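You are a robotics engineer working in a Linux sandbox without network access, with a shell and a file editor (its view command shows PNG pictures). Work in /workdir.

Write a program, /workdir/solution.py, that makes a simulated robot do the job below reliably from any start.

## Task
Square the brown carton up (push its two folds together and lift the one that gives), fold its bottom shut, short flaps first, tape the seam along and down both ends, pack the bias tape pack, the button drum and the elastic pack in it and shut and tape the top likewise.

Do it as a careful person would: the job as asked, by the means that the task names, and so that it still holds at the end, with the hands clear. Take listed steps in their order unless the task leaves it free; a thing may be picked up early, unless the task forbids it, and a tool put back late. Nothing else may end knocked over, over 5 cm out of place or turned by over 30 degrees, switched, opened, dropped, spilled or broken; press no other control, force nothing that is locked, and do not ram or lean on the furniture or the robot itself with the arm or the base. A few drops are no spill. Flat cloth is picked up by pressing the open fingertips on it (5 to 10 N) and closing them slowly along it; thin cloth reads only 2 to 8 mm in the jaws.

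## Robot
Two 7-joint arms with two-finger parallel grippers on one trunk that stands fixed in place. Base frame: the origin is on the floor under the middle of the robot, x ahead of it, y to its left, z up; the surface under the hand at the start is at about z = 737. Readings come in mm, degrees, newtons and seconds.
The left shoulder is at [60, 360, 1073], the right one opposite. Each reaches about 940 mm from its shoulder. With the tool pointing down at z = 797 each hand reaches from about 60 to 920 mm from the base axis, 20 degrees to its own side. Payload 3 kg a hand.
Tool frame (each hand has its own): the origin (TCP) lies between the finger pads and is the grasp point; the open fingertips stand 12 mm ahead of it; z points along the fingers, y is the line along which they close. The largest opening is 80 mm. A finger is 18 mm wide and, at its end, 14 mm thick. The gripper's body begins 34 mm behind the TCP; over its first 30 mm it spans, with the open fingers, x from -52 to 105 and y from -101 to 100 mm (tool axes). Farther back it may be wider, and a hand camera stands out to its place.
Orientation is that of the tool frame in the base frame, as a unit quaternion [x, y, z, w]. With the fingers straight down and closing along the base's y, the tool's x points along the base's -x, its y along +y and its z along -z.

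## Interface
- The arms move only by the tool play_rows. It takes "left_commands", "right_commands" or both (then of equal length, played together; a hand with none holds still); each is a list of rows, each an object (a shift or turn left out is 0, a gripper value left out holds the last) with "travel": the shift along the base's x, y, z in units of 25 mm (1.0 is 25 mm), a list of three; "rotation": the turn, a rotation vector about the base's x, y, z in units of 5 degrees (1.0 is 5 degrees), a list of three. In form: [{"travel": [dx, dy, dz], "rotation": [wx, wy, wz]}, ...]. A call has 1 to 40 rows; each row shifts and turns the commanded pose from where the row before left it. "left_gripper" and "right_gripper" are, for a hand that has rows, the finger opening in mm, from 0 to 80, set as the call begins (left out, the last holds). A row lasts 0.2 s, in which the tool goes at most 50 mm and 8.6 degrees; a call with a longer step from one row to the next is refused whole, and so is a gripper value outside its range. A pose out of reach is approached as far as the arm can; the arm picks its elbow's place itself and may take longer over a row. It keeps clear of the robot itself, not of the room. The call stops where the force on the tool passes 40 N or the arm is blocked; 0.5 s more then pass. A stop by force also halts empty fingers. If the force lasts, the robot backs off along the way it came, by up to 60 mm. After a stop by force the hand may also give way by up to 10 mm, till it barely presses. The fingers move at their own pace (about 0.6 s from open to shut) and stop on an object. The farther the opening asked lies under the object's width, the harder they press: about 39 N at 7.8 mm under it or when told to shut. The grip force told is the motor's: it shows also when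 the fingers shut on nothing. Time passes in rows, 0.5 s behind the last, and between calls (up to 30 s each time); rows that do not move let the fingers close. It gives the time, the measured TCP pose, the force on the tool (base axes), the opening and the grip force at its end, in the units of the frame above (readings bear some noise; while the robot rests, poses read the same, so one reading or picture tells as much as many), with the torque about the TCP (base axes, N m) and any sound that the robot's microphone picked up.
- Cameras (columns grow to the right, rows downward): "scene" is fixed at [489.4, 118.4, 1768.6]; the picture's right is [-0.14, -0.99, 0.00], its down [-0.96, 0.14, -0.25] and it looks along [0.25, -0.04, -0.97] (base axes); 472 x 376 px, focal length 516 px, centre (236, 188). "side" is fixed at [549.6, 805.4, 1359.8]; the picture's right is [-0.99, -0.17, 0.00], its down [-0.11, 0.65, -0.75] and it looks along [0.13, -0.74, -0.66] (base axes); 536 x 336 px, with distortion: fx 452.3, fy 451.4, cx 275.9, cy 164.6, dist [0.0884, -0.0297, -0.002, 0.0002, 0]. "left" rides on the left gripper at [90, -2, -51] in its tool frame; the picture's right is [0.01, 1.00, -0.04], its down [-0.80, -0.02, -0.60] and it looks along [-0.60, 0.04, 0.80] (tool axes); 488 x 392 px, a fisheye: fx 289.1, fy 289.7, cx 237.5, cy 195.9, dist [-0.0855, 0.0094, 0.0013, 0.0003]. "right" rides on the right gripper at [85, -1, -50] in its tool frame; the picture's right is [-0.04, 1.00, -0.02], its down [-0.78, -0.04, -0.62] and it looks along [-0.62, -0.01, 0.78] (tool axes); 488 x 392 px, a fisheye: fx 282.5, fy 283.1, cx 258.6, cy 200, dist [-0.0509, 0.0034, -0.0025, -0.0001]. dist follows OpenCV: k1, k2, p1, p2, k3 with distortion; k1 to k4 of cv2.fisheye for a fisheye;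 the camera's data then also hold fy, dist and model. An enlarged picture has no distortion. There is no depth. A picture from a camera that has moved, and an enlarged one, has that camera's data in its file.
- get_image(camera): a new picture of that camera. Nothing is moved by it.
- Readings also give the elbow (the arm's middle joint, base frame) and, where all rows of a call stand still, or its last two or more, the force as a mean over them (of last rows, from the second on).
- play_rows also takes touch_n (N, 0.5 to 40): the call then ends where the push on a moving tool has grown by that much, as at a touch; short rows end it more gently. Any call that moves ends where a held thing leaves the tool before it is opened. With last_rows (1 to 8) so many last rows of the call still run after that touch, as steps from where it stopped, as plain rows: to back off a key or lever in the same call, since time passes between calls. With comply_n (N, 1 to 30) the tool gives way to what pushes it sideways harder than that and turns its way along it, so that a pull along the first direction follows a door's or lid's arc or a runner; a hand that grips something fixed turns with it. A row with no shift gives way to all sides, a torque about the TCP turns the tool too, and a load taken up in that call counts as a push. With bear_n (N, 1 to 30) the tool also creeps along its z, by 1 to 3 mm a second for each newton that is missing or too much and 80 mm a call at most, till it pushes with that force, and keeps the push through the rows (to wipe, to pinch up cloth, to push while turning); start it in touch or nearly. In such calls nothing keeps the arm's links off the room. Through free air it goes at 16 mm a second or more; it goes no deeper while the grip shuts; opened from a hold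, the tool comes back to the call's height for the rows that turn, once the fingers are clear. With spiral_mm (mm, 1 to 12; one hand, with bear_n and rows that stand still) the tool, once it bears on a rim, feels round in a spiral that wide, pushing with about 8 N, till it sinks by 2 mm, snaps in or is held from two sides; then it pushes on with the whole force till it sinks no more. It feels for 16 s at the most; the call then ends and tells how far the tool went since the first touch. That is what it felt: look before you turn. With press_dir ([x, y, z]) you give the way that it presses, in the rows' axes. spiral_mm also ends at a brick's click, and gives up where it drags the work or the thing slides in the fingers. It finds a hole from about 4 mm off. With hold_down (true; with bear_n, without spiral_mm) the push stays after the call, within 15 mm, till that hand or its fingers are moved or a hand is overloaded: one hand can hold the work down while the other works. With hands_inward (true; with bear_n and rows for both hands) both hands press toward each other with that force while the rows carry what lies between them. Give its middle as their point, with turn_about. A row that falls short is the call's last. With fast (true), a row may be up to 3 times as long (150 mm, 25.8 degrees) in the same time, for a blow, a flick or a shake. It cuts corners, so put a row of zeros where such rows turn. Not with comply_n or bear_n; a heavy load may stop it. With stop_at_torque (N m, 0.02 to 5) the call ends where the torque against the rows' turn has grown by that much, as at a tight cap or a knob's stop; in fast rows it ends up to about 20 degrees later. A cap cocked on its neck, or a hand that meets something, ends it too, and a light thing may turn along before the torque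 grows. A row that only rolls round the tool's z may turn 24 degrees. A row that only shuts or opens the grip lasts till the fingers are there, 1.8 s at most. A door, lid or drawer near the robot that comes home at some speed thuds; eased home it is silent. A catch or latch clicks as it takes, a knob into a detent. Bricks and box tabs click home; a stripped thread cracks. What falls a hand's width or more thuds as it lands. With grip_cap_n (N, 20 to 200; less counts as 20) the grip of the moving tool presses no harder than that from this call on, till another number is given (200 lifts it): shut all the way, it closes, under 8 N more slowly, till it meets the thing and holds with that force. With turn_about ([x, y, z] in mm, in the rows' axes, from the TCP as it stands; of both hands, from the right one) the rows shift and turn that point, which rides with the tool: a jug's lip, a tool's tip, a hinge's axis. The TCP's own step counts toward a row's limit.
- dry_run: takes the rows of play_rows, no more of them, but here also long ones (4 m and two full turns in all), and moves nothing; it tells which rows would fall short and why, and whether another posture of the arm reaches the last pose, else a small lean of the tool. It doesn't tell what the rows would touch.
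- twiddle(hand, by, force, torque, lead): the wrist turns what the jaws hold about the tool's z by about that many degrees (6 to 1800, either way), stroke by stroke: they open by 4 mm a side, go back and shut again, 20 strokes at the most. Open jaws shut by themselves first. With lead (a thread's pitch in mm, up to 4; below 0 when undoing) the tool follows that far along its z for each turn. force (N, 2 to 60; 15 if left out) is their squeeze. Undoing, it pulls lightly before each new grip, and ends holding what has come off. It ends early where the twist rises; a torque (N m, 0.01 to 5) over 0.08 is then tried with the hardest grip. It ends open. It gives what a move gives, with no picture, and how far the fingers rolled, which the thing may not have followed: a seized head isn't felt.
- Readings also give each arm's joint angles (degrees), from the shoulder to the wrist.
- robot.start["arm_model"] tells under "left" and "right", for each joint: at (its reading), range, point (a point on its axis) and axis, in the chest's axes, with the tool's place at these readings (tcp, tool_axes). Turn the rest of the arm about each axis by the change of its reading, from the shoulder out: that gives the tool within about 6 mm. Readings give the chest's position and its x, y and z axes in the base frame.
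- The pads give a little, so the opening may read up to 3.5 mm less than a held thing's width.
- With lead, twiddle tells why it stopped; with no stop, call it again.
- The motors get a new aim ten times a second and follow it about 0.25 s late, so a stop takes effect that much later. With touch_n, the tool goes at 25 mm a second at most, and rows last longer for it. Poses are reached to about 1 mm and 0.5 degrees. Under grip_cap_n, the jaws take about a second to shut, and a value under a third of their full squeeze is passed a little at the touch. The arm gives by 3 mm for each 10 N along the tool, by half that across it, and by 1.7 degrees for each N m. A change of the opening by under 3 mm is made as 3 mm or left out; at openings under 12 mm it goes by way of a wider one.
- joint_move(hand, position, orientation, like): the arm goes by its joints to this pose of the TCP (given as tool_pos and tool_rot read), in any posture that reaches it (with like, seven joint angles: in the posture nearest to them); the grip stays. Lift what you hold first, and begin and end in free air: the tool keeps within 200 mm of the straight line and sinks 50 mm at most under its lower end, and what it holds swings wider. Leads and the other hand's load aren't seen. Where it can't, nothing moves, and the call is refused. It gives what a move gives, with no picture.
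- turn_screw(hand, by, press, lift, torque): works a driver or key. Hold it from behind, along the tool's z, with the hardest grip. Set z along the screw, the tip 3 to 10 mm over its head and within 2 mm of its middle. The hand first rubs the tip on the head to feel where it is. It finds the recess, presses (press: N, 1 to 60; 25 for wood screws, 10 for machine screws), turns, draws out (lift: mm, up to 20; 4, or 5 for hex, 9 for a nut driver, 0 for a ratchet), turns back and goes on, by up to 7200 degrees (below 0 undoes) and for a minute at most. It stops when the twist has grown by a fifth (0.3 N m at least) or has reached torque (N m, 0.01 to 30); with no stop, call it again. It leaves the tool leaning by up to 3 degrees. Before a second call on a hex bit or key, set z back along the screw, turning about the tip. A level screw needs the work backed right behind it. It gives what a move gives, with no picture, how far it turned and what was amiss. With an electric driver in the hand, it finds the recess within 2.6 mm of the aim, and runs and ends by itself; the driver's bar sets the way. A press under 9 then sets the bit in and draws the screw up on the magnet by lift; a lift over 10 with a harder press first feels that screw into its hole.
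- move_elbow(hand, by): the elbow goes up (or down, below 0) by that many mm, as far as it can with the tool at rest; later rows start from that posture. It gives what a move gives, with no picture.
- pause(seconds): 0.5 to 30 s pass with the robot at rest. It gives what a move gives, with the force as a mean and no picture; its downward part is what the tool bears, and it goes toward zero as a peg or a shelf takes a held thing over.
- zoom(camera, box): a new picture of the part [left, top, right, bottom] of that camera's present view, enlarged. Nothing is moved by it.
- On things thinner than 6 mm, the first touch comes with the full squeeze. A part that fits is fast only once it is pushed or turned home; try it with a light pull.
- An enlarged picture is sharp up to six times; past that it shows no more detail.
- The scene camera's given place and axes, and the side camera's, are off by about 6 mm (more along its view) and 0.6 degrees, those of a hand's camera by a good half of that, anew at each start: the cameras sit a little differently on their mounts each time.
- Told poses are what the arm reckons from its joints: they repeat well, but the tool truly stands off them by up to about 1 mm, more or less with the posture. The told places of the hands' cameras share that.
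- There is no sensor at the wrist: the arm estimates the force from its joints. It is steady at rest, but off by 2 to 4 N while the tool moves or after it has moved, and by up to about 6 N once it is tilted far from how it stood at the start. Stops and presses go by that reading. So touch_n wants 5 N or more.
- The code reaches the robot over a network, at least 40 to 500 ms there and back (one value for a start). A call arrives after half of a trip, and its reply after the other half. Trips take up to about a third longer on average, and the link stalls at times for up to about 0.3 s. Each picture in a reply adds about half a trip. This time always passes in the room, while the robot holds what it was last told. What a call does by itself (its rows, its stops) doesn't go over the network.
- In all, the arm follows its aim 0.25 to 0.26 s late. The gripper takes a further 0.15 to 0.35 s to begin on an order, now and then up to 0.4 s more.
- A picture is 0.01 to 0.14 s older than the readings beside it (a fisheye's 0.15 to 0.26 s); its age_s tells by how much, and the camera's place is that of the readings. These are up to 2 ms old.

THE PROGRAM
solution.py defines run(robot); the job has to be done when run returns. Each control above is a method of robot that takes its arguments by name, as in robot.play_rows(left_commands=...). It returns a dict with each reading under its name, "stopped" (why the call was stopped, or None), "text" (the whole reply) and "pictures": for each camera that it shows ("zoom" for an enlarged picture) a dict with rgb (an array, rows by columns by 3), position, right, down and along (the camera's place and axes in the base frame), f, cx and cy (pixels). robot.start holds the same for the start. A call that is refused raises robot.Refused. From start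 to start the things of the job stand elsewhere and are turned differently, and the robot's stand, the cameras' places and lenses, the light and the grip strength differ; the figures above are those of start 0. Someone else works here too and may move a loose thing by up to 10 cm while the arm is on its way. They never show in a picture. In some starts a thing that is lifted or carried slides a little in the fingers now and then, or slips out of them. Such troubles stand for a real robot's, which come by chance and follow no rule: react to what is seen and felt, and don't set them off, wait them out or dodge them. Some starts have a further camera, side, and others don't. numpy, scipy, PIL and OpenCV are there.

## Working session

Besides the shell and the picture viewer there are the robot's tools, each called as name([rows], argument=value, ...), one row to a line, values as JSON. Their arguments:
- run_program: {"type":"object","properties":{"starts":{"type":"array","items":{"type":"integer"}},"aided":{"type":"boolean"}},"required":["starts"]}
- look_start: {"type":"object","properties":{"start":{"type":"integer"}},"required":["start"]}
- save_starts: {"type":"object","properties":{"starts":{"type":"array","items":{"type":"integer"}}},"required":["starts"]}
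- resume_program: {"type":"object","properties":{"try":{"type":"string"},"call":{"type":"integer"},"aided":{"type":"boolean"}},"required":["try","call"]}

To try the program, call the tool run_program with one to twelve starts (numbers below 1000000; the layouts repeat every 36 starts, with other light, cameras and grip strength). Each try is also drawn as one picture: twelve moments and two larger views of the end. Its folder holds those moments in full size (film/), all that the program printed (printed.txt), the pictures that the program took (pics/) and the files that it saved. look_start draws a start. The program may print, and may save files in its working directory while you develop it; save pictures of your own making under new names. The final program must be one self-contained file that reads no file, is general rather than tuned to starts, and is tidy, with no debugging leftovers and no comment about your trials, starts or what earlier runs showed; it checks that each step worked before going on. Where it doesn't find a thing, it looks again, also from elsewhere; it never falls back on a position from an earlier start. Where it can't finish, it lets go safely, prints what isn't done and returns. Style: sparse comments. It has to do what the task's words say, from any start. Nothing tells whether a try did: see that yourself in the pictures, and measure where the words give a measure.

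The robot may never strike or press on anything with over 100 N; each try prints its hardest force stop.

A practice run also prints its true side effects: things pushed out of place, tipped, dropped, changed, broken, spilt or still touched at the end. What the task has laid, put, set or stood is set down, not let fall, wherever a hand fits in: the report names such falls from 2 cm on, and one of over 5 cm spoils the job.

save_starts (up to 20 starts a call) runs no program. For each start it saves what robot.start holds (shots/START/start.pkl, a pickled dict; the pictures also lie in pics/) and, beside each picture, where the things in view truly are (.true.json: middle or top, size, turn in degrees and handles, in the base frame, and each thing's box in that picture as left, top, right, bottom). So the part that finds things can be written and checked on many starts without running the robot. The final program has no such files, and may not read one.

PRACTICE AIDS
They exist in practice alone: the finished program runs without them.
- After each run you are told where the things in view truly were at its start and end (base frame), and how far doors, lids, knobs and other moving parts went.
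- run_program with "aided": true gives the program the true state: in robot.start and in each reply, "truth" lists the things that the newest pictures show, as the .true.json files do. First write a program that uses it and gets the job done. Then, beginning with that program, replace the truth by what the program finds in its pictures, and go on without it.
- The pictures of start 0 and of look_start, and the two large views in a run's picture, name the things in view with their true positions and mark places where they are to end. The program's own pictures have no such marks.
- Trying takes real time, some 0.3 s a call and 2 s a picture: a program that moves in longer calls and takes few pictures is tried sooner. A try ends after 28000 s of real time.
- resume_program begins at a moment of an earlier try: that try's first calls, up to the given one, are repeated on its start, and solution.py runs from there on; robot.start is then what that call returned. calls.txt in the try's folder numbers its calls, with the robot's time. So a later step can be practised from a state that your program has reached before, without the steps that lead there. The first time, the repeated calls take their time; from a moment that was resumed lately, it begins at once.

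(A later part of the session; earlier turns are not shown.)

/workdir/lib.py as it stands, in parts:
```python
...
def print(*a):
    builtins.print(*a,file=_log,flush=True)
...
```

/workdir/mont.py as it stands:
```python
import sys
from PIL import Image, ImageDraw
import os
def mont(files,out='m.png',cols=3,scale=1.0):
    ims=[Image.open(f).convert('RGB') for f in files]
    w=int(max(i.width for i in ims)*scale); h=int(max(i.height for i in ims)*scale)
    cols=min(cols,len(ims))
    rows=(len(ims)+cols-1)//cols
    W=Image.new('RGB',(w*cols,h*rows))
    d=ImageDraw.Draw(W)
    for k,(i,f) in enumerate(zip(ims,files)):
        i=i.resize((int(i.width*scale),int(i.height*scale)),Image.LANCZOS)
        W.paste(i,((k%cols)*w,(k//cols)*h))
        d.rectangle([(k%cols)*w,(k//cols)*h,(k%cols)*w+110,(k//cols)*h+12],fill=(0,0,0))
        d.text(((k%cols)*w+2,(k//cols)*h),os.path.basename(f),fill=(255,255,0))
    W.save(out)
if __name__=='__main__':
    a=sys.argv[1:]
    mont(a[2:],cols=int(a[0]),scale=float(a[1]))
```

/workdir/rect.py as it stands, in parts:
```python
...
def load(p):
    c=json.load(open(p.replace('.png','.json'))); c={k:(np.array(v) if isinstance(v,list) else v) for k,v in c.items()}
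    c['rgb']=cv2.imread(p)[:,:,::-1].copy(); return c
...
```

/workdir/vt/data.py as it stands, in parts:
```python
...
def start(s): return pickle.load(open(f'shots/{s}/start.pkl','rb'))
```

View /workdir/m.png

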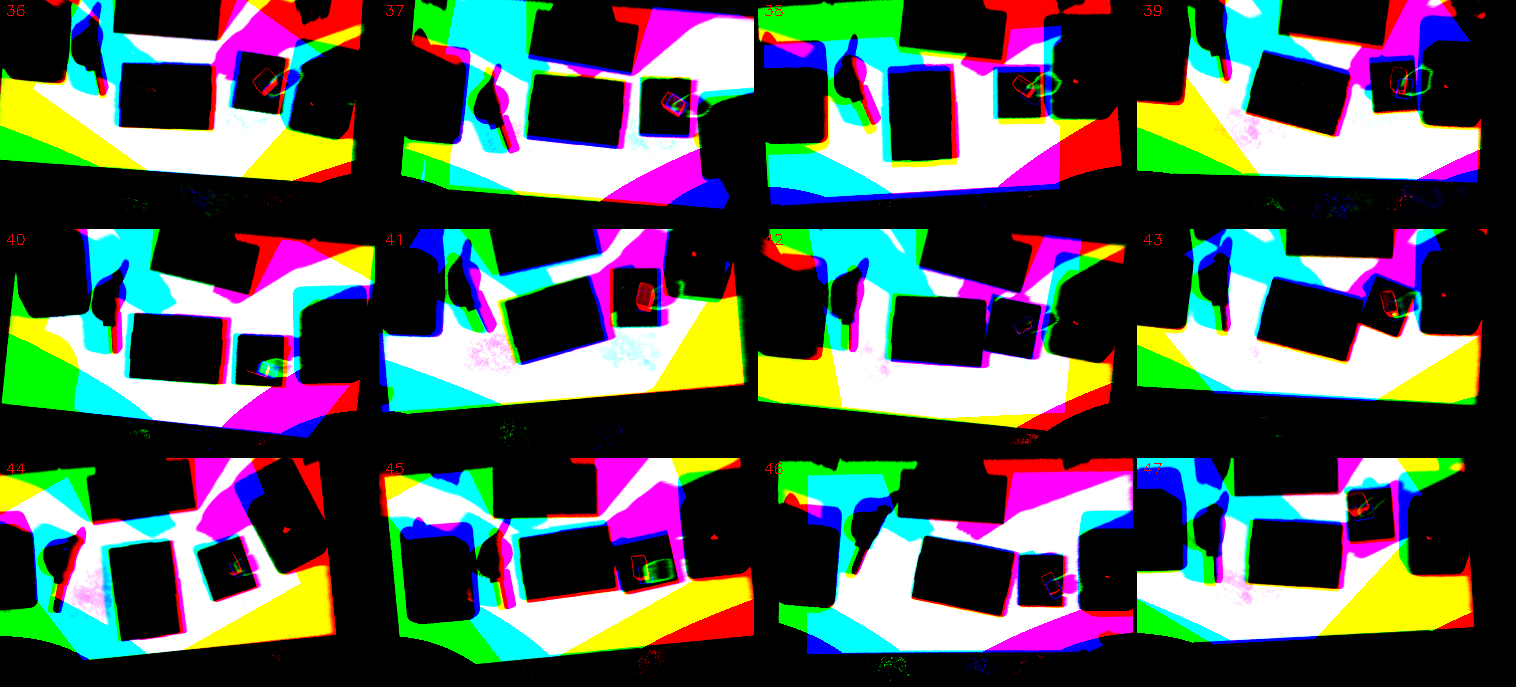

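View /workdir/runs/033_start0/film.png

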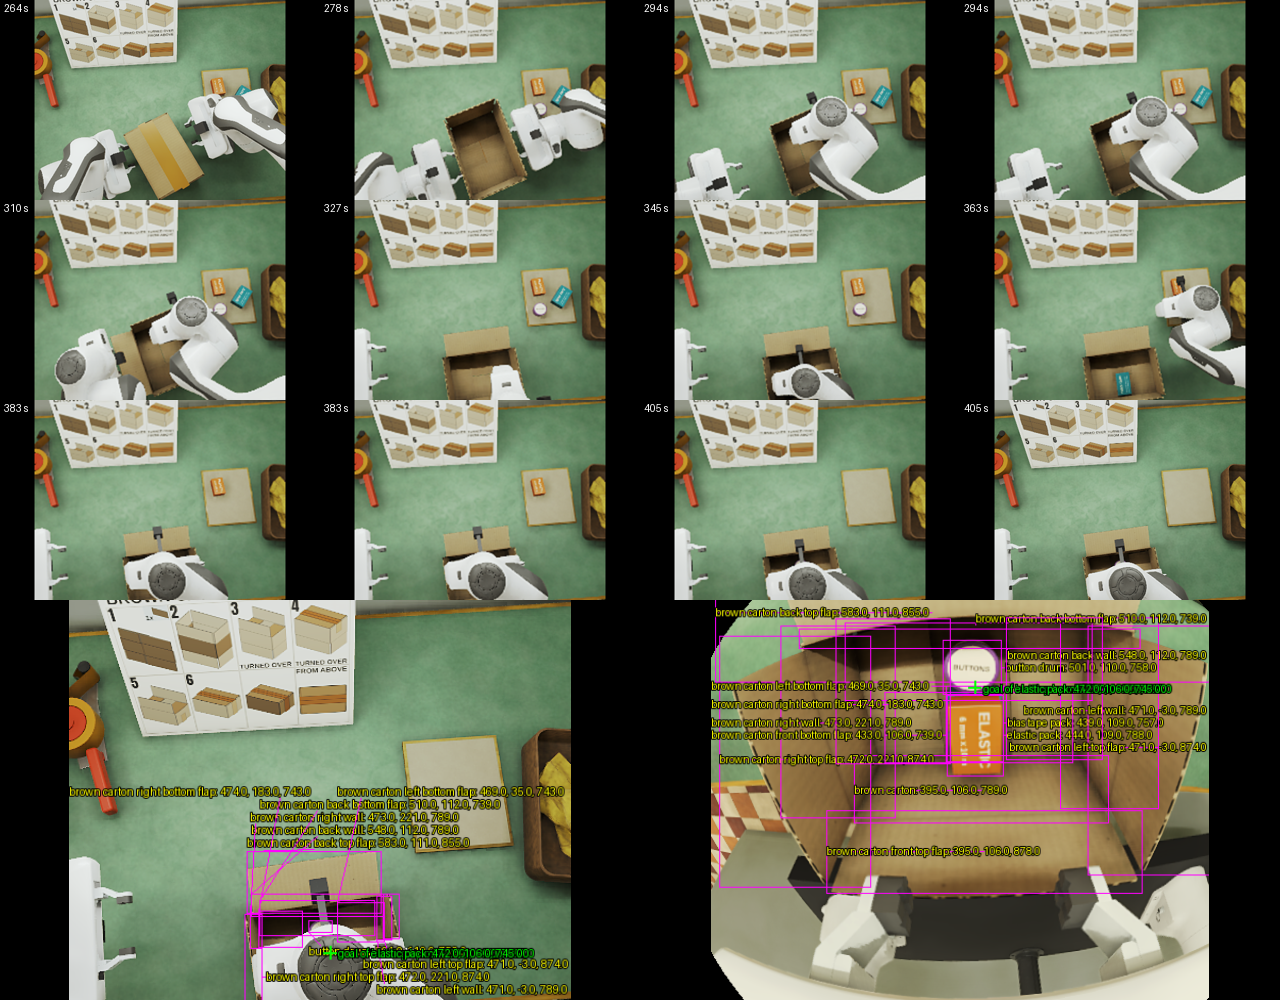

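```bash
cd /workdir && for d in runs/0{13,14,15,16,17,18,19,20,21,22,23,24,25,26,27,28,29,30,31,32,33}_start0; do for e in exp/e*.py; do if cat $e | tail -3 | diff -q - <(tail -3 $d/solution.py) >/dev/null; then echo -n "$d:$e "; fi; done; done; echo; cat runs/016*/log.txt | cut -c1-170 | head -50
```

```text
runs/014_start0:exp/e10.py runs/015_start0:exp/e11.py runs/016_start0:exp/e11.py runs/017_start0:exp/e13.py runs/019_start0:exp/e12.py runs/020_start0:exp/e14.py runs/022_start0:exp/e15.py runs/023_start0:exp/e16.py runs/024_start0:exp/e17.py runs/024_start0:exp/e18.py runs/025_start0:exp/e17.py runs/025_start0:exp/e18.py runs/026_start0:exp/e19.py runs/026_start0:exp/e20.py runs/027_start0:exp/e19.py runs/027_start0:exp/e20.py runs/028_start0:exp/e21.py runs/029_start0:exp/e22.py runs/030_start0:exp/e22.py runs/031_start0:exp/e23.py runs/032_start0:exp/e24.py runs/033_start0:exp/e25.py 
```

```bash
cd /workdir && for r in 014 015; do echo "# $r"; cat runs/$r*/log.txt | cut -c1-150 | tail -32; done; for r in 019 ; do echo "# $r"; cat runs/$r*/log.txt | cut -c1-150 | head -12; done
```

```text
# 014
near t96 L 473,258,972 F 0.6,-0.1,2.3 R 473,-16,971 F 3.4,0.2,-1.3 W90 B[0 -0 0 0] T[0 0 0 0] c 424,121,864 y-90 t90
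15 t97 L 473,240,968 F 2.0,4.0,7.1 R 474,3,968 F 3.1,-3.4,1.6 W90 B[13 13 0 0] T[0 0 -0 0] c 425,121,864 y-90 t90
30 t98 L 473,227,961 F 1.6,2.9,9.9 R 474,15,962 F 2.0,-2.7,6.7 W90 B[28 28 0 0] T[0 0 -0 0] c 425,121,864 y-90 t90
50 t99 L 473,213,948 F 1.9,0.6,9.2 R 474,28,949 F 4.0,-0.9,5.1 W90 B[48 47 0 0] T[0 0 -0 0] c 424,121,864 y-90 t90
70 t100 L 473,190,945 F 2.2,7.0,5.4 R 475,52,945 F 1.8,-6.3,0.8 W89 B[69 68 0 0] T[0 0 0 0] c 425,121,864 y-89 t90
90 t101 L 473,187,931 F 1.4,-4.3,8.7 R 474,54,932 F 4.3,4.3,3.4 W89 B[88 87 0 0] T[0 0 0 0] c 424,121,864 y-89 t90
rel t104 L 472,232,958 F 1.2,-2.4,2.4 R 474,10,958 F 3.1,1.7,-1.3 W89 B[44 43 0 0] T[0 0 0 0] c 424,121,864 y-89 t90
rel t104 L 472,232,958 F 1.2,-2.4,2.4 R 474,10,958 F 3.1,1.7,-1.3 W89 B[44 43 0 0] T[0 0 0 0] c 424,121,864 y-89 t90
110 t106 L 472,190,917 F 2.7,-5.3,5.8 R 473,52,917 F 4.5,5.4,0.6 W89 B[108 108 0 0] T[0 0 1 0] c 424,121,864 y-89 t90
rel t109 L 472,232,958 F 1.0,-2.4,1.2 R 474,9,958 F 2.3,1.8,-0.7 W88 B[54 54 0 0] T[0 0 1 0] c 424,121,864 y-89 t90
122 t112 L 472,314,1041 F 0.6,-1.7,1.6 R 474,48,911 F 3.5,0.1,4.2 W88 B[54 119 1 -1] T[0 0 1 1] c 434,128,864 y-96 t90
135 t114 L 472,314,1041 F 0.6,-1.6,1.7 R 474,43,906 F 2.5,1.5,3.7 W88 B[54 129 1 -1] T[0 0 1 1] c 434,126,865 y-96 t90
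rel t116 L 473,314,1041 F 0.6,-1.4,1.7 R 474,9,958 F 3.7,0.1,-1.2 W87 B[54 66 1 -1] T[0 0 1 1] c 433,132,864 y-96 t90
5s t122 L 473,314,1041 F 0.7,-1.3,1.5 R 474,10,958 F 3.8,0.1,-1.3 W87 B[54 66 1 -1] T[0 0 1 1] c 433,132,864 y-96 t90
end t123 L 473,314,1041 F 1.9,1.0,2.7 R 474,-71,1041 F 2.6,0.7,-3.0 W87 B[54 66 1 -1] T[0 0 1 1] c 433,132,864 y-96 t90
# 015
near t96 L 464,256,971 F 4.4,-1.0,2.5 R 464,-18,979 F 1.6,-0.1,-0.5 W90 B[0 -0 0 0] T[0 0 0 0] c 424,121,864 y-90 t90
15 t97 L 465,235,972 F 4.3,4.9,1.0 R 464,6,977 F 2.2,-4.3,-1.0 W89 B[11 13 0 0] T[0 0 0 0] c 424,121,864 y-90 t90
30 t98 L 464,221,968 F 5.7,4.6,3.5 R 464,19,972 F 1.3,-7.1,1.5 W89 B[25 30 0 0] T[0 0 0 0] c 424,118,864 y-90 t90
45 t99 L 464,209,960 F 4.1,5.3,3.5 R 464,32,964 F 1.6,-7.1,0.4 W89 B[41 45 0 0] T[0 0 0 1] c 424,119,864 y-90 t90
60 t100 L 464,207,945 F 5.4,1.9,7.2 R 464,41,953 F 1.6,-6.7,0.3 W89 B[57 59 0 0] T[0 0 0 1] c 424,119,864 y-90 t90
75 t101 L 464,206,933 F 4.6,0.6,7.7 R 464,48,940 F 0.5,-4.5,1.9 W89 B[72 74 0 0] T[0 0 0 1] c 424,119,864 y-90 t90
90 t102 L 464,205,923 F 3.7,1.0,11.7 R 464,64,926 F 1.5,-3.8,2.1 W89 B[87 89 0 0] T[0 0 0 1] c 424,119,864 y-90 t90
press t103 L 464,213,922 F 2.1,-3.4,21.5 R 463,74,930 F 2.8,-4.9,3.8 W89 B[90 92 0 0] T[0 0 0 0] c 423,125,868 y-90 t90
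open t105 L 464,210,922 F 2.0,-7.2,21.8 R 463,77,932 F 2.0,1.3,4.4 W89 B[88 78 0 0] T[0 0 0 0] c 424,121,865 y-90 t90
both t107 L 465,214,922 F 4.5,-1.9,21.9 R 463,120,925 F 0.8,-3.2,3.7 W89 B[92 95 0 0] T[0 0 0 1] c 424,124,867 y-90 t90
left off t109 L 464,291,950 F 4.3,-0.9,2.0 R 463,121,924 F 0.9,-0.4,3.2 W89 B[90 90 0 0] T[-0 0 0 1] c 424,126,864 y-90 t90
   >> left hand out of reach, approached as far as the arm can: row 23 (row 23: joint 1 at its end (1 is at the shoulder); short by 8.0 mm and 5.0 deg
q [-163.6  -67.6  132.4   30.9   35.3  143.1   -9.8] [ 41.9  23.7   8.8 109.   -4.9  47.6  53. ]
# 019
jm [-26.7  22.3  -0.  115.1  69.7 107.7  39.5] [-27.2  22.3   0.5 115.2  69.8 107.6  39.4] None
grip t120 L 578,218,975 F 4.9,-1.4,0.6 R 463,121,924 F 1.7,0.6,3.0 W89 B[90 90 0 -0] T[-0 0 0 1] c 424,126,864 y-90 t90
3.3
15 t122 L 563,218,973 F 7.4,-1.6,4.1 R 463,121,924 F 0.8,0.4,3.2 W89 B[90 90 0 14] T[-0 0 0 1] c 424,126,864 y-90 t90
30 t123 L 549,218,967 F 6.9,-0.6,4.4 R 463,121,924 F 0.9,0.4,3.0 W89 B[90 90 0 29] T[-0 0 0 1] c 424,126,864 y-90 t90
45 t124 L 536,218,958 F 7.8,-0.9,6.2 R 463,121,924 F 1.0,0.4,3.1 W89 B[90 90 0 44] T[-0 0 0 1] c 424,126,864 y-90 t90
55 t125 L 529,218,949 F 6.3,-1.7,6.0 R 463,121,924 F 1.6,0.5,2.9 W89 B[90 90 0 54] T[-0 0 0 1] c 424,126,864 y-90 t90
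65 t126 L 524,218,940 F 4.3,-2.0,7.4 R 464,121,924 F 2.3,0.7,3.0 W89 B[90 90 0 64] T[-0 0 -0 1] c 425,126,864 y-90 t90
right up t128 L 524,218,940 F 4.4,-1.8,7.2 R 464,124,1033 F 0.9,-0.3,-1.9 W89 B[88 88 0 64] T[-0 0 -0 1] c 425,126,864 y-90 t90
moved t131 L 481,333,940 F 5.6,-4.7,1.7 R 464,124,1034 F 0.8,-0.3,-1.7 W89 B[88 88 0 64] T[-0 0 -0 1] c 382,240,864 y-90 t90
moved t131 L 481,333,940 F 5.6,-4.7,1.7 R 464,124,1034 F 0.8,-0.3,-1.7 W89 B[88 88 0 64] T[-0 ? -0 ?] c 382,240,864 y-90 t90
near t134 L 481,334,940 F 4.7,-3.7,4.1 R 344,204,981 F 2.2,1.4,0.6 W89 B[88 88 0 64] T[-0 ? 0 ?] c 382,241,864 y-90 t90
```

```bash
cd /workdir && for r in 027; do echo "# $r"; cat runs/$r*/log.txt | cut -c1-150 | head -48; done; echo; cat runs/032*/log.txt | cut -c1-150 | sed -n 16,32p
```

```text
# 027
back t153 L 524,135,932 F -3.7,7.0,23.6 R 624,39,977 F 5.8,-7.7,-1.6 W87 B[90 90 3 90] T[-0 0 2 0] c 580,26,864 y12 t90
[  2.2   4.3  20.3 140.2  62.6  30.7 -21.5]
open t156 L 525,133,931 F -1.4,2.2,21.8 R 625,38,977 F 0.9,-0.8,-1.5 W87 B[90 90 1 90] T[-0 0 3 -1] c 580,24,864 y12 t90
(0, 58) t159 L 525,134,932 F -0.8,2.9,21.9 R 628,60,979 F 5.4,-3.2,0.7 W87 B[90 90 8 90] T[-0 0 3 -1] c 580,24,864 y12 t90
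(20, 56) t160 L 524,135,931 F -0.9,5.3,21.8 R 625,77,974 F -1.3,-7.4,-0.8 W87 B[90 90 25 90] T[-0 0 2 -0] c 580,25,864 y12 t90
(40, 54) t162 L 524,135,931 F -1.4,5.3,22.0 R 622,94,963 F 3.1,-7.4,-1.0 W87 B[90 90 45 90] T[-0 0 2 0] c 580,25,864 y12 t90
(60, 52) t163 L 524,135,931 F -1.4,5.8,21.7 R 610,112,958 F 5.2,-5.7,1.2 W87 B[90 90 62 90] T[-0 0 2 0] c 580,26,864 y12 t90
(80, 50) t164 L 524,135,931 F -2.1,4.9,22.6 R 608,120,942 F 4.1,-4.7,1.0 W87 B[90 90 79 90] T[-0 0 2 -0] c 580,25,864 y12 t90
(90, 48, -9) t165 L 524,135,931 F 0.4,4.9,21.6 R 610,124,930 F -4.7,-8.6,14.8 W87 B[90 90 90 90] T[-0 0 2 -0] c 580,25,864 y12 t90
left off t167 L 516,172,964 F 2.3,-0.8,1.3 R 609,127,930 F -2.5,-2.1,13.8 W87 B[90 90 90 90] T[-0 0 -0 ?] c 580,28,864 y12 t90
21.9
[  0.   -1.6  -6.2 116.1  -0.2  65.6   4.3]
ready t180 L 601,420,1100 F 0.4,0.6,-2.3 R 610,126,930 F -2.6,-2.7,13.0 W87 B[90 90 90 90] T[-0 0 0 2] c 580,27,864 y12 t90
[  0.   -1.6  -6.2 116.1  -0.2  65.6   4.3] [  19.5   52.6   24.8   64.8    9.1   75.4 -111.3]
[567.5 103.5 910. ] [98.  20.1  0. ]
near roller [-139.2    1.5  -49.1] F [ 5.4 -1.  -1.9] M-0.22 FR [-2.4 -1.8 13.7] 21.9 box [ -3.2 -77.5 -46. ]
[ 10.6 -14.    8.  160.8 116.6  75.2  35. ]
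(-120, -50, 85) roller [-125.5    0.6  -50.1] F [-0.8 -0.  -1.2] M0.45 FR [-0.1 -0.7 12.9] 21.9 box [ -2.2 -77.7 -46. ]
   >> heard: rip
(-120, -20, 85) roller [-125.3    1.2  -20.4] F [-0.  -0.5 -3.5] M0.41 FR [ 0.1 -0.8 12.8] 21.9 box [ -2.2 -77.7 -46. ]
   >> heard: rip
(-120, 3, 85) roller [-125.2    1.1    2.9] F [ 1.6 -0.8 -2.9] M0.33 FR [ 0.2 -1.  12.8] 21.9 box [ -2.2 -77.7 -46. ]
(-119, 12, 85) roller [-119.9    0.5   12.6] F [ 2.6 -2.7 -3.4] M-0.08 FR [ 0.1 -1.  12.9] 21.9 box [ -2.2 -77.7 -46. ]
(-114, 18, 90) roller [-113.7   -0.    18.8] F [ 4.4 -2.4 -1. ] M-0.25 FR [ 0.1 -1.  12.9] 21.9 box [ -2.2 -77.7 -46. ]
   >> heard: rip
(-100, 18, 95) roller [-99.5   0.7  19.6] F [ 5.  -2.6  2.9] M-0.39 FR [ 0.2 -1.2 12.9] 21.9 box [ -2.2 -77.7 -46. ]
   >> heard: rip
(-95, 14, 100) roller [-91.9   0.2  19.5] F [ 6.3 -1.4 11.1] M-0.88 FR [ 0.5 -1.1 12.6] 21.9 box [ -2.2 -77.7 -46. ]
   >> heard: rip
(-70, 13, 100) roller [-67.6  -0.5  19.5] F [ 2.2 -1.8 11.2] M-0.78 FR [ 0.7 -1.1 12.5] 21.9 box [ -2.2 -77.7 -46. ]
   >> heard: rip
(-50, 13, 100) roller [-47.3  -0.9  19.5] F [ 2.2 -2.8 12.3] M-0.78 FR [ 0.8 -1.1 12.4] 21.9 box [ -2.2 -77.7 -46. ]
[  8.6 -16.2   6.9 153.8 111.6  73.7  28.7] [  19.5   52.7   24.8   64.4    9.    75.5 -111.4]
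off t202 L 456,84,1103 F 3.1,-2.4,12.4 R 611,125,947 F 2.9,-2.1,-2.3 W87 B[90 90 90 90] T[-0 0 ? 1] c 581,27,864 y12 t90
side t206 L 455,84,1103 F 5.3,-0.1,10.6 R 608,55,930 F -0.6,-1.5,16.7 W87 B[90 90 90 90] T[-0 0 ? 1] c 581,27,864 y12 t90
   >> heard: rip
(-10, 13, 100) roller [-7.9 -0.5 19.3] F [ 2.2 -1.6 10.9] M-0.84 FR [-0.5 -0.8 16.6] 21.9 box [ -2.2 -77.7 -46. ]
   >> heard: rip, rip
(40, 13, 95) roller [42.3 -0.2 19.4] F [ 1.  -2.  12.5] M-0.66 FR [-0.1 -0.7 16.4] 21.9 box [ -2.2 -77.7 -46. ]
   >> heard: rip
(80, 13, 90) roller [81.7 -0.1 19.7] F [ 3.1 -1.3 12.5] M-0.55 FR [-0.  -0.7 16.4] 21.9 box [ -2.2 -77.7 -46. ]
   >> heard: rip
(108, 14, 80) roller [106.4  -0.2  19.7] F [ 2.5 -0.7 13. ] M0.02 FR [-0.2 -0.8 16.4] 21.9 box [ -2.2 -77.7 -46. ]
(108, 14, 60) roller [104.8   0.3  19.4] F [ 4.5 -1.4  9.1] M0.22 FR [-0.7 -0.9 16.6] 21.9 box [ -2.2 -77.7 -46. ]
(110, 15, 40) roller [106.8   0.6  18.6] F [ 2.7 -1.5  5.8] M0.50 FR [-0.7 -0.9 16.8] 21.9 box [ -2.2 -77.7 -46. ]
(118, 12, 40) roller [114.6   1.4  18.3] F [ 3.2 -1.8  6.3] M0.63 FR [-0.5 -0.9 16.7] 21.9 box [ -2.2 -77.7 -46. ]
(121, 4, 40) roller [117.4   0.8  16.1] F [ 7.2 -1.9 15. ] M1.03 FR [-0.3 -0.8 16.6] 22.2 box [ -2.2 -77.7 -46. ]
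(120, -10, 40) roller [113.9   0.8   0.9] F [ 6.8 -1.9 13.5] M1.27 FR [-0.3 -0.8 16.6] 24.3 box [ -2.2 -77.7 -46. ]

jm [  35.7   25.     0.    95.     0.    60.  -155.9] [  32.4   25.     3.9   95.2   -2.1   59.8 -154.9] None
grip t294 L 494,285,963 F 3.1,0.8,3.3 R 604,31,903 F 1.8,-1.2,-0.8 W87 B[90 90 90 90] T[0 0 0 1] c 564,23,789 y-168 t90
3.3
jm [ 17.4  -2.1   0.  134.3  12.7  43.6 -69.9] [  2.4  -2.1  14.9 134.2  13.8  43.7 -70.9] None
in t299 L 553,161,918 F -1.4,8.2,8.7 R 605,28,903 F 2.9,-8.5,-1.8 W87 B[90 90 90 90] T[0 0 1 1] c 565,21,789 y-168 t89
20 t300 L 547,186,909 F 2.7,-7.0,3.5 R 603,34,904 F 1.2,1.9,1.4 W87 B[90 90 90 90] T[0 0 -2 -14] c 563,26,791 y-168 t91
45 t302 L 543,207,898 F 2.3,-6.8,6.6 R 603,34,904 F 0.3,1.4,1.4 W87 B[90 90 90 90] T[0 0 -2 -39] c 563,26,791 y-168 t91
70 t303 L 539,222,877 F 2.6,-3.4,7.2 R 603,33,904 F 1.0,2.1,0.3 W87 B[90 90 90 90] T[0 0 -2 -66] c 563,26,790 y-168 t90
90 t304 L 539,227,857 F 1.3,-4.1,7.8 R 603,33,904 F 0.8,2.2,-0.1 W87 B[90 90 90 90] T[0 0 -2 -88] c 563,26,790 y-169 t90
110 t306 L 536,241,834 F 1.9,-2.5,7.3 R 603,32,903 F 1.3,1.2,-0.7 W87 B[90 90 90 90] T[0 0 -1 -109] c 563,25,790 y-168 t90
130 t307 L 538,233,816 F 0.1,1.0,9.2 R 603,32,903 F 1.5,0.6,-1.3 W87 B[90 90 90 90] T[0 0 -1 -129] c 563,24,790 y-168 t90
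rel t310 L 532,254,905 F 2.9,0.5,2.4 R 604,31,903 F 2.2,-0.8,-2.1 W87 B[90 90 90 90] T[0 0 0 -67] c 564,23,789 y-168 t90
5s t316 L 532,255,905 F 2.8,0.3,2.5 R 604,31,903 F 2.0,-0.2,-2.4 W87 B[90 90 90 90] T[0 0 0 -67] c 564,23,790 y-168 t90
jm [-27.4  22.8  -0.  120.6  67.4 105.9  33.4] [-28.4  22.8   1.1 120.6  67.2 105.5  33.7] None
yawed t324 L 547,380,1000 F 3.7,-1.4,2.2 R 392,65,903 F 2.3,-1.0,-1.2 W87 B[90 90 90 90] T[0 0 -0 -66] c 393,106,790 y90 t90
up t327 L 547,380,1000 F 3.9,-2.4,0.2 R 393,65,997 F 1.0,-1.2,-1.9 W87 B[90 90 90 90] T[0 0 -0 -66] c 394,106,789 y90 t90
{'name': 'brown carton back wall', 'centre': [548.0, 112.0, 789.0], 'now': 92.6}
```

```bash
cd /workdir && python3 -c "
import pickle,json,glob
d=pickle.load(open('shots/0/start.pkl','rb'))
print([k for k in d]); print(d['text'][:300]); print({k:(v if k!='rgb' else 0) for k,v in d['pictures']['left'].items()})
for s in (1,7): print(pickle.load(open(f'shots/{s}/start.pkl','rb'))['chest position'])
seen=0
for f in sorted(glob.glob('shots/*/pics/*.true.json')):
    for t in json.load(open(f))['things']:
        if ('basket' in t['name'] or 'gun' in t['name']) and seen<8: seen+=1; print(f,{k:v for k,v in t.items() if k!='box'})
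"; head -5 runs/033*/calls.txt; tail -2 runs/033*/calls.txt; cat runs/012*/log.txt | cut -c1-150 | head -30;  cat runs/013*/log.txt | cut -c1-150 | head -12
```

```text
['stopped', 'text', 'time_s', 'left_tool_pos', 'left_tool_rot', 'left_wrist_force', 'left_ft_torque', 'left_grip_width', 'left_gripper_force', 'left_joint angles', 'left_elbow', 'right_tool_pos', 'right_tool_rot', 'right_wrist_force', 'right_ft_torque', 'right_grip_width', 'right_gripper_force', 'right_joint angles', 'right_elbow', 'chest position', 'chest axes', 'pictures', 'arm_model']
time_s: 0.0
left_tool_pos: [514.8, 302.0, 1033.8]
left_tool_rot: [0.0, 1.0, 0.0, 0.001]
left_wrist_force: [0.0, 0.0, 0.0]
left_ft_torque: [0.0, 0.0, 0.0]
left_grip_width: 80.1
left_gripper_force: 0.1
left_joint angles: [2.7, -12.7, 4.5, 138.6, 1.2, 54.0, 6.3]
left_elbow: [70.0, 353.1, 1398.9]
right_
{'position': array([ 424.5,  299.8, 1083.4]), 'right': array([-0.0052,  0.9992,  0.0393]), 'down': array([ 0.8004, -0.0194,  0.5991]), 'along': array([ 0.5994,  0.0346, -0.7997]), 'f': 289.1, 'cx': 237.5, 'cy': 195.9, 'fy': 289.7, 'dist': array([-0.0855,  0.0094,  0.0013,  0.0003]), 'model': 'fisheye', 'age_s': 0.185, 'rgb': 0}
[-0.0, -0.2, 1072.9]
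[-0.1, -0.2, 1073.0]
shots/1/pics/000_left.true.json {'name': 'red tape gun', 'centre': [578.0, 400.0, 776.0], 'size': [307.0, 125.0, 58.0], 'yaw': 20.0, 'tilt': 0, 'foot_top_z': [747.0, 805.0], 'handles': [[496.0, 352.0, 776.0]]}
shots/1/pics/000_right.true.json {'name': 'red tape gun', 'centre': [578.0, 400.0, 776.0], 'size': [307.0, 125.0, 58.0], 'yaw': 20.0, 'tilt': 0, 'foot_top_z': [747.0, 805.0], 'handles': [[496.0, 352.0, 776.0]]}
shots/1/pics/000_scene.true.json {'name': 'red tape gun', 'centre': [578.0, 400.0, 776.0], 'size': [307.0, 125.0, 58.0], 'yaw': 20.0, 'tilt': 0, 'foot_top_z': [747.0, 805.0], 'handles': [[496.0, 352.0, 776.0]]}
shots/1/pics/000_side.true.json {'name': 'red tape gun', 'centre': [578.0, 400.0, 776.0], 'size': [307.0, 125.0, 58.0], 'yaw': 20.0, 'tilt': 0, 'foot_top_z': [747.0, 805.0], 'handles': [[496.0, 352.0, 776.0]]}
shots/10/pics/000_left.true.json {'name': 'red tape gun', 'centre': [738.0, 436.0, 768.0], 'size': [307.0, 125.0, 58.0], 'yaw': -22.0, 'tilt': 0, 'foot_top_z': [739.0, 797.0], 'handles': [[645.0, 455.0, 768.0]]}
shots/10/pics/000_right.true.json {'name': 'red tape gun', 'centre': [738.0, 436.0, 768.0], 'size': [307.0, 125.0, 58.0], 'yaw': -22.0, 'tilt': 0, 'foot_top_z': [739.0, 797.0], 'handles': [[645.0, 455.0, 768.0]]}
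shots/10/pics/000_scene.true.json {'name': 'red tape gun', 'centre': [738.0, 436.0, 768.0], 'size': [307.0, 125.0, 58.0], 'yaw': -22.0, 'tilt': 0, 'foot_top_z': [739.0, 797.0], 'handles': [[645.0, 455.0, 768.0]]}
shots/10/pics/000_side.true.json {'name': 'red tape gun', 'centre': [738.0, 436.0, 768.0], 'size': [307.0, 125.0, 58.0], 'yaw': -22.0, 'tilt': 0, 'foot_top_z': [739.0, 797.0], 'handles': [[645.0, 455.0, 768.0]]}
1 3.0 s play_rows
2 4.0 s play_rows
3 5.1 s play_rows
4 7.7 s play_rows
5 8.6 s play_rows
261 404.6 s play_rows
262 404.7 s get_image
0 t64 L 536,351,967 F 1.5,0.1,2.4 R 536,156,860 F 2.5,-3.1,3.3 W135 B[0 -0 0 0] T[0 0 0 0] c 535,162,739 y-91 t0
off t67 L 536,351,967 F 1.2,-0.8,2.1 R 536,40,938 F 1.9,1.0,-1.8 W77 B[0 -0 0 0] T[0 0 0 0] c 535,180,739 y-90 t0
away t71 L 500,450,999 F 0.3,-0.2,0.4 R 500,-199,1000 F 1.0,0.6,-0.3 W77 B[0 -0 ? 0] T[0 0 ? 0] c 535,180,739 y-90 t0
away t71 L 500,450,999 F 0.3,-0.2,0.4 R 500,-199,1000 F 1.0,0.6,-0.3 W77 B[0 -0 ? 0] T[0 0 ? 0] c 535,180,739 y-90 t0
[535.  163.  813.5] [ 0. -1. -0.]
near t78 L 535,303,814 F 3.7,0.0,2.8 R 534,26,813 F 4.5,-0.3,-2.8 W77 B[0 -0 0 0] T[0 0 0 0] c 535,180,739 y-90 t0
2 t79 L 535,292,813 F 4.5,4.5,1.9 R 535,36,812 F 4.6,-4.3,-2.6 W77 B[0 -0 0 0] T[0 0 0 0] c 535,180,739 y-90 t0
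-3 t80 L 535,292,814 F 3.6,14.4,3.0 R 536,37,812 F 2.6,-12.0,0.1 W78 B[0 -0 0 0] T[0 0 0 0] c 536,180,739 y-90 t0
up t84 L 500,246,902 F 4.3,11.7,-0.4 R 502,-5,902 F 6.0,-10.1,-3.7 W90 B[0 -0 0 0] T[0 0 0 0] c 425,121,902 y-90 t90
down t86 L 500,247,864 F 4.8,8.5,8.6 R 501,-5,863 F 1.6,-11.3,1.9 W90 B[0 -0 0 0] T[0 0 -0 0] c 425,121,864 y-90 t90
rel t87 L 500,275,863 F 4.6,-2.0,1.5 R 500,-33,864 F 4.1,2.2,-3.9 W90 B[0 -0 0 0] T[0 0 0 0] c 424,121,864 y-90 t90
away t90 L 500,394,1014 F 5.0,-2.0,1.1 R 500,-152,1013 F 3.9,2.4,-3.3 W90 B[0 -0 0 0] T[0 0 0 ?] c 424,121,864 y-90 t90
away t90 L 500,394,1014 F 5.0,-2.0,1.1 R 500,-152,1013 F 3.9,2.4,-3.3 W90 B[0 -0 0 0] T[0 0 0 ?] c 424,121,864 y-90 t90
{'name': 'brown carton', 'centre': [424.0, 121.0, 864.0]}
{'name': 'brown carton inside'}
{'name': 'brown carton right wall', 'centre': [502.0, 9.0, 864.0], 'axis': [0.0, 0.0, 1.0], 'pivot': [426.0, 11.0, 864.0], 'now': 89.7}
{'name': 'brown carton back wall', 'centre': [578.0, 121.0, 864.0], 'axis': [0.0, 0.0, 1.0], 'pivot': [576.0, 11.0, 864.0], 'now': 90.3}
{'name': 'brown carton right top flap', 'centre': [501.0, 9.0, 779.0], 'axis': [1.0, 0.0, 0.0], 'pivot': [501.0, 9.0, 817.0], 'now': 0.0}
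{'name': 'brown carton right bottom flap', 'centre': [501.0, 9.0, 949.0], 'axis': [-1.0, 0.0, 0.0], 'pivot': [501.0, 9.0, 910.0], 'now': -0.0}
{'name': 'brown carton back top flap', 'centre': [578.0, 121.0, 775.0], 'axis': [0.0, 1.0, 0.0], 'pivot': [578.0, 121.0, 813.0], 'now': 0.1}
{'name': 'brown carton back bottom flap', 'centre': [578.0, 121.0, 952.0], 'axis': [0.0, -1.0, 0.0], 'pivot': [578.0, 121.0, 914.0], 'now': 0.0}
{'name': 'brown carton front top flap', 'centre': [424.0, 121.0, 775.0], 'axis': [0.0, -1.0, 0.0], 'pivot': [424.0, 121.0, 813.0], 'now': 0.0}
{'name': 'brown carton front bottom flap', 'centre': [424.0, 121.0, 952.0], 'axis': [0.0, 1.0, 0.0], 'pivot': [424.0, 121.0, 914.0], 'now': 0.0}
{'name': 'brown carton left wall', 'centre': [501.0, 233.0, 864.0], 'axis': [0.0, 0.0, 1.0], 'pivot': [576.0, 231.0, 864.0], 'now': 89.7}
{'name': 'brown carton left bottom flap', 'centre': [501.0, 233.0, 949.0], 'axis': [1.0, 0.0, 0.0], 'pivot': [501.0, 233.0, 910.0], 'now': 0.0}
{'name': 'brown carton left top flap', 'centre': [501.0, 233.0, 779.0], 'axis': [-1.0, 0.0, 0.0], 'pivot': [501.0, 233.0, 817.0], 'now': 0.0}
0 t94 L 500,450,1079 F 0.8,0.3,1.3 R 474,-100,1081 F 2.0,-1.1,-0.5 W90 B[0 -0 0 0] T[0 0 0 0] c 424,121,864 y-90 t90
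near t96 L 500,450,1079 F 0.0,0.7,0.8 R 474,-21,978 F 0.4,-1.5,-0.9 W90 B[0 -0 0 0] T[0 0 0 0] c 424,121,864 y-90 t90
0 t97 L 500,450,1079 F 0.7,0.8,0.4 R 474,-7,978 F 2.0,-0.9,0.1 W89 B[0 1 0 0] T[0 0 0 0] c 424,122,864 y-90 t90
15 t98 L 500,450,1079 F 0.8,0.7,0.4 R 474,8,976 F 0.9,-1.6,0.0 W80 B[0 1 0 0] T[0 0 0 0] c 426,146,864 y-90 t90
30 t99 L 500,450,1079 F 0.7,0.7,0.4 R 474,21,972 F 1.9,-1.8,0.4 W74 B[0 2 0 0] T[0 0 0 0] c 430,168,864 y-91 t90
45 t100 L 500,450,1079 F 0.5,1.2,1.2 R 474,33,962 F 1.0,-1.4,0.1 W70 B[0 3 0 0] T[0 0 0 0] c 435,187,864 y-92 t90
60 t101 L 500,450,1079 F 0.4,1.0,1.3 R 474,42,952 F 1.5,-0.7,0.5 W69 B[0 2 0 0] T[0 0 0 0] c 437,198,864 y-92 t90
75 t102 L 500,450,1079 F 1.5,0.0,2.3 R 477,49,950 F 2.5,-2.9,19.6 W69 B[0 8 0 -1] T[0 0 0 0] c 437,198,864 y-92 t90
90 t103 L 499,450,1079 F 1.1,-0.4,2.1 R 478,68,943 F 3.0,0.2,31.8 W72 B[0 27 0 -7] T[0 0 3 -2] c 434,202,864 y-92 t90
rel t105 L 500,450,1079 F 0.3,0.5,2.4 R 474,-16,978 F 1.1,0.4,-0.9 W75 B[-0 10 0 -1] T[0 0 0 1] c 443,201,864 y-95 t90
5s t111 L 500,450,1079 F 0.5,0.3,2.1 R 474,-16,977 F 1.3,0.2,-1.1 W75 B[-0 10 0 -1] T[0 0 0 1] c 443,201,864 y-95 t90
60 t113 L 500,450,1079 F -0.2,0.7,1.1 R 475,34,950 F 3.7,-2.3,1.9 W75 B[-0 15 0 -1] T[0 0 2 1] c 442,201,864 y-95 t90
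```

```bash
cd /workdir && python3 mont.py 4 0.75 runs/034_start{37,40,45,47}/pics/003_left.png runs/034_start{37,40,45,47}/pics/004_right.png
```

```text
(no output)
```

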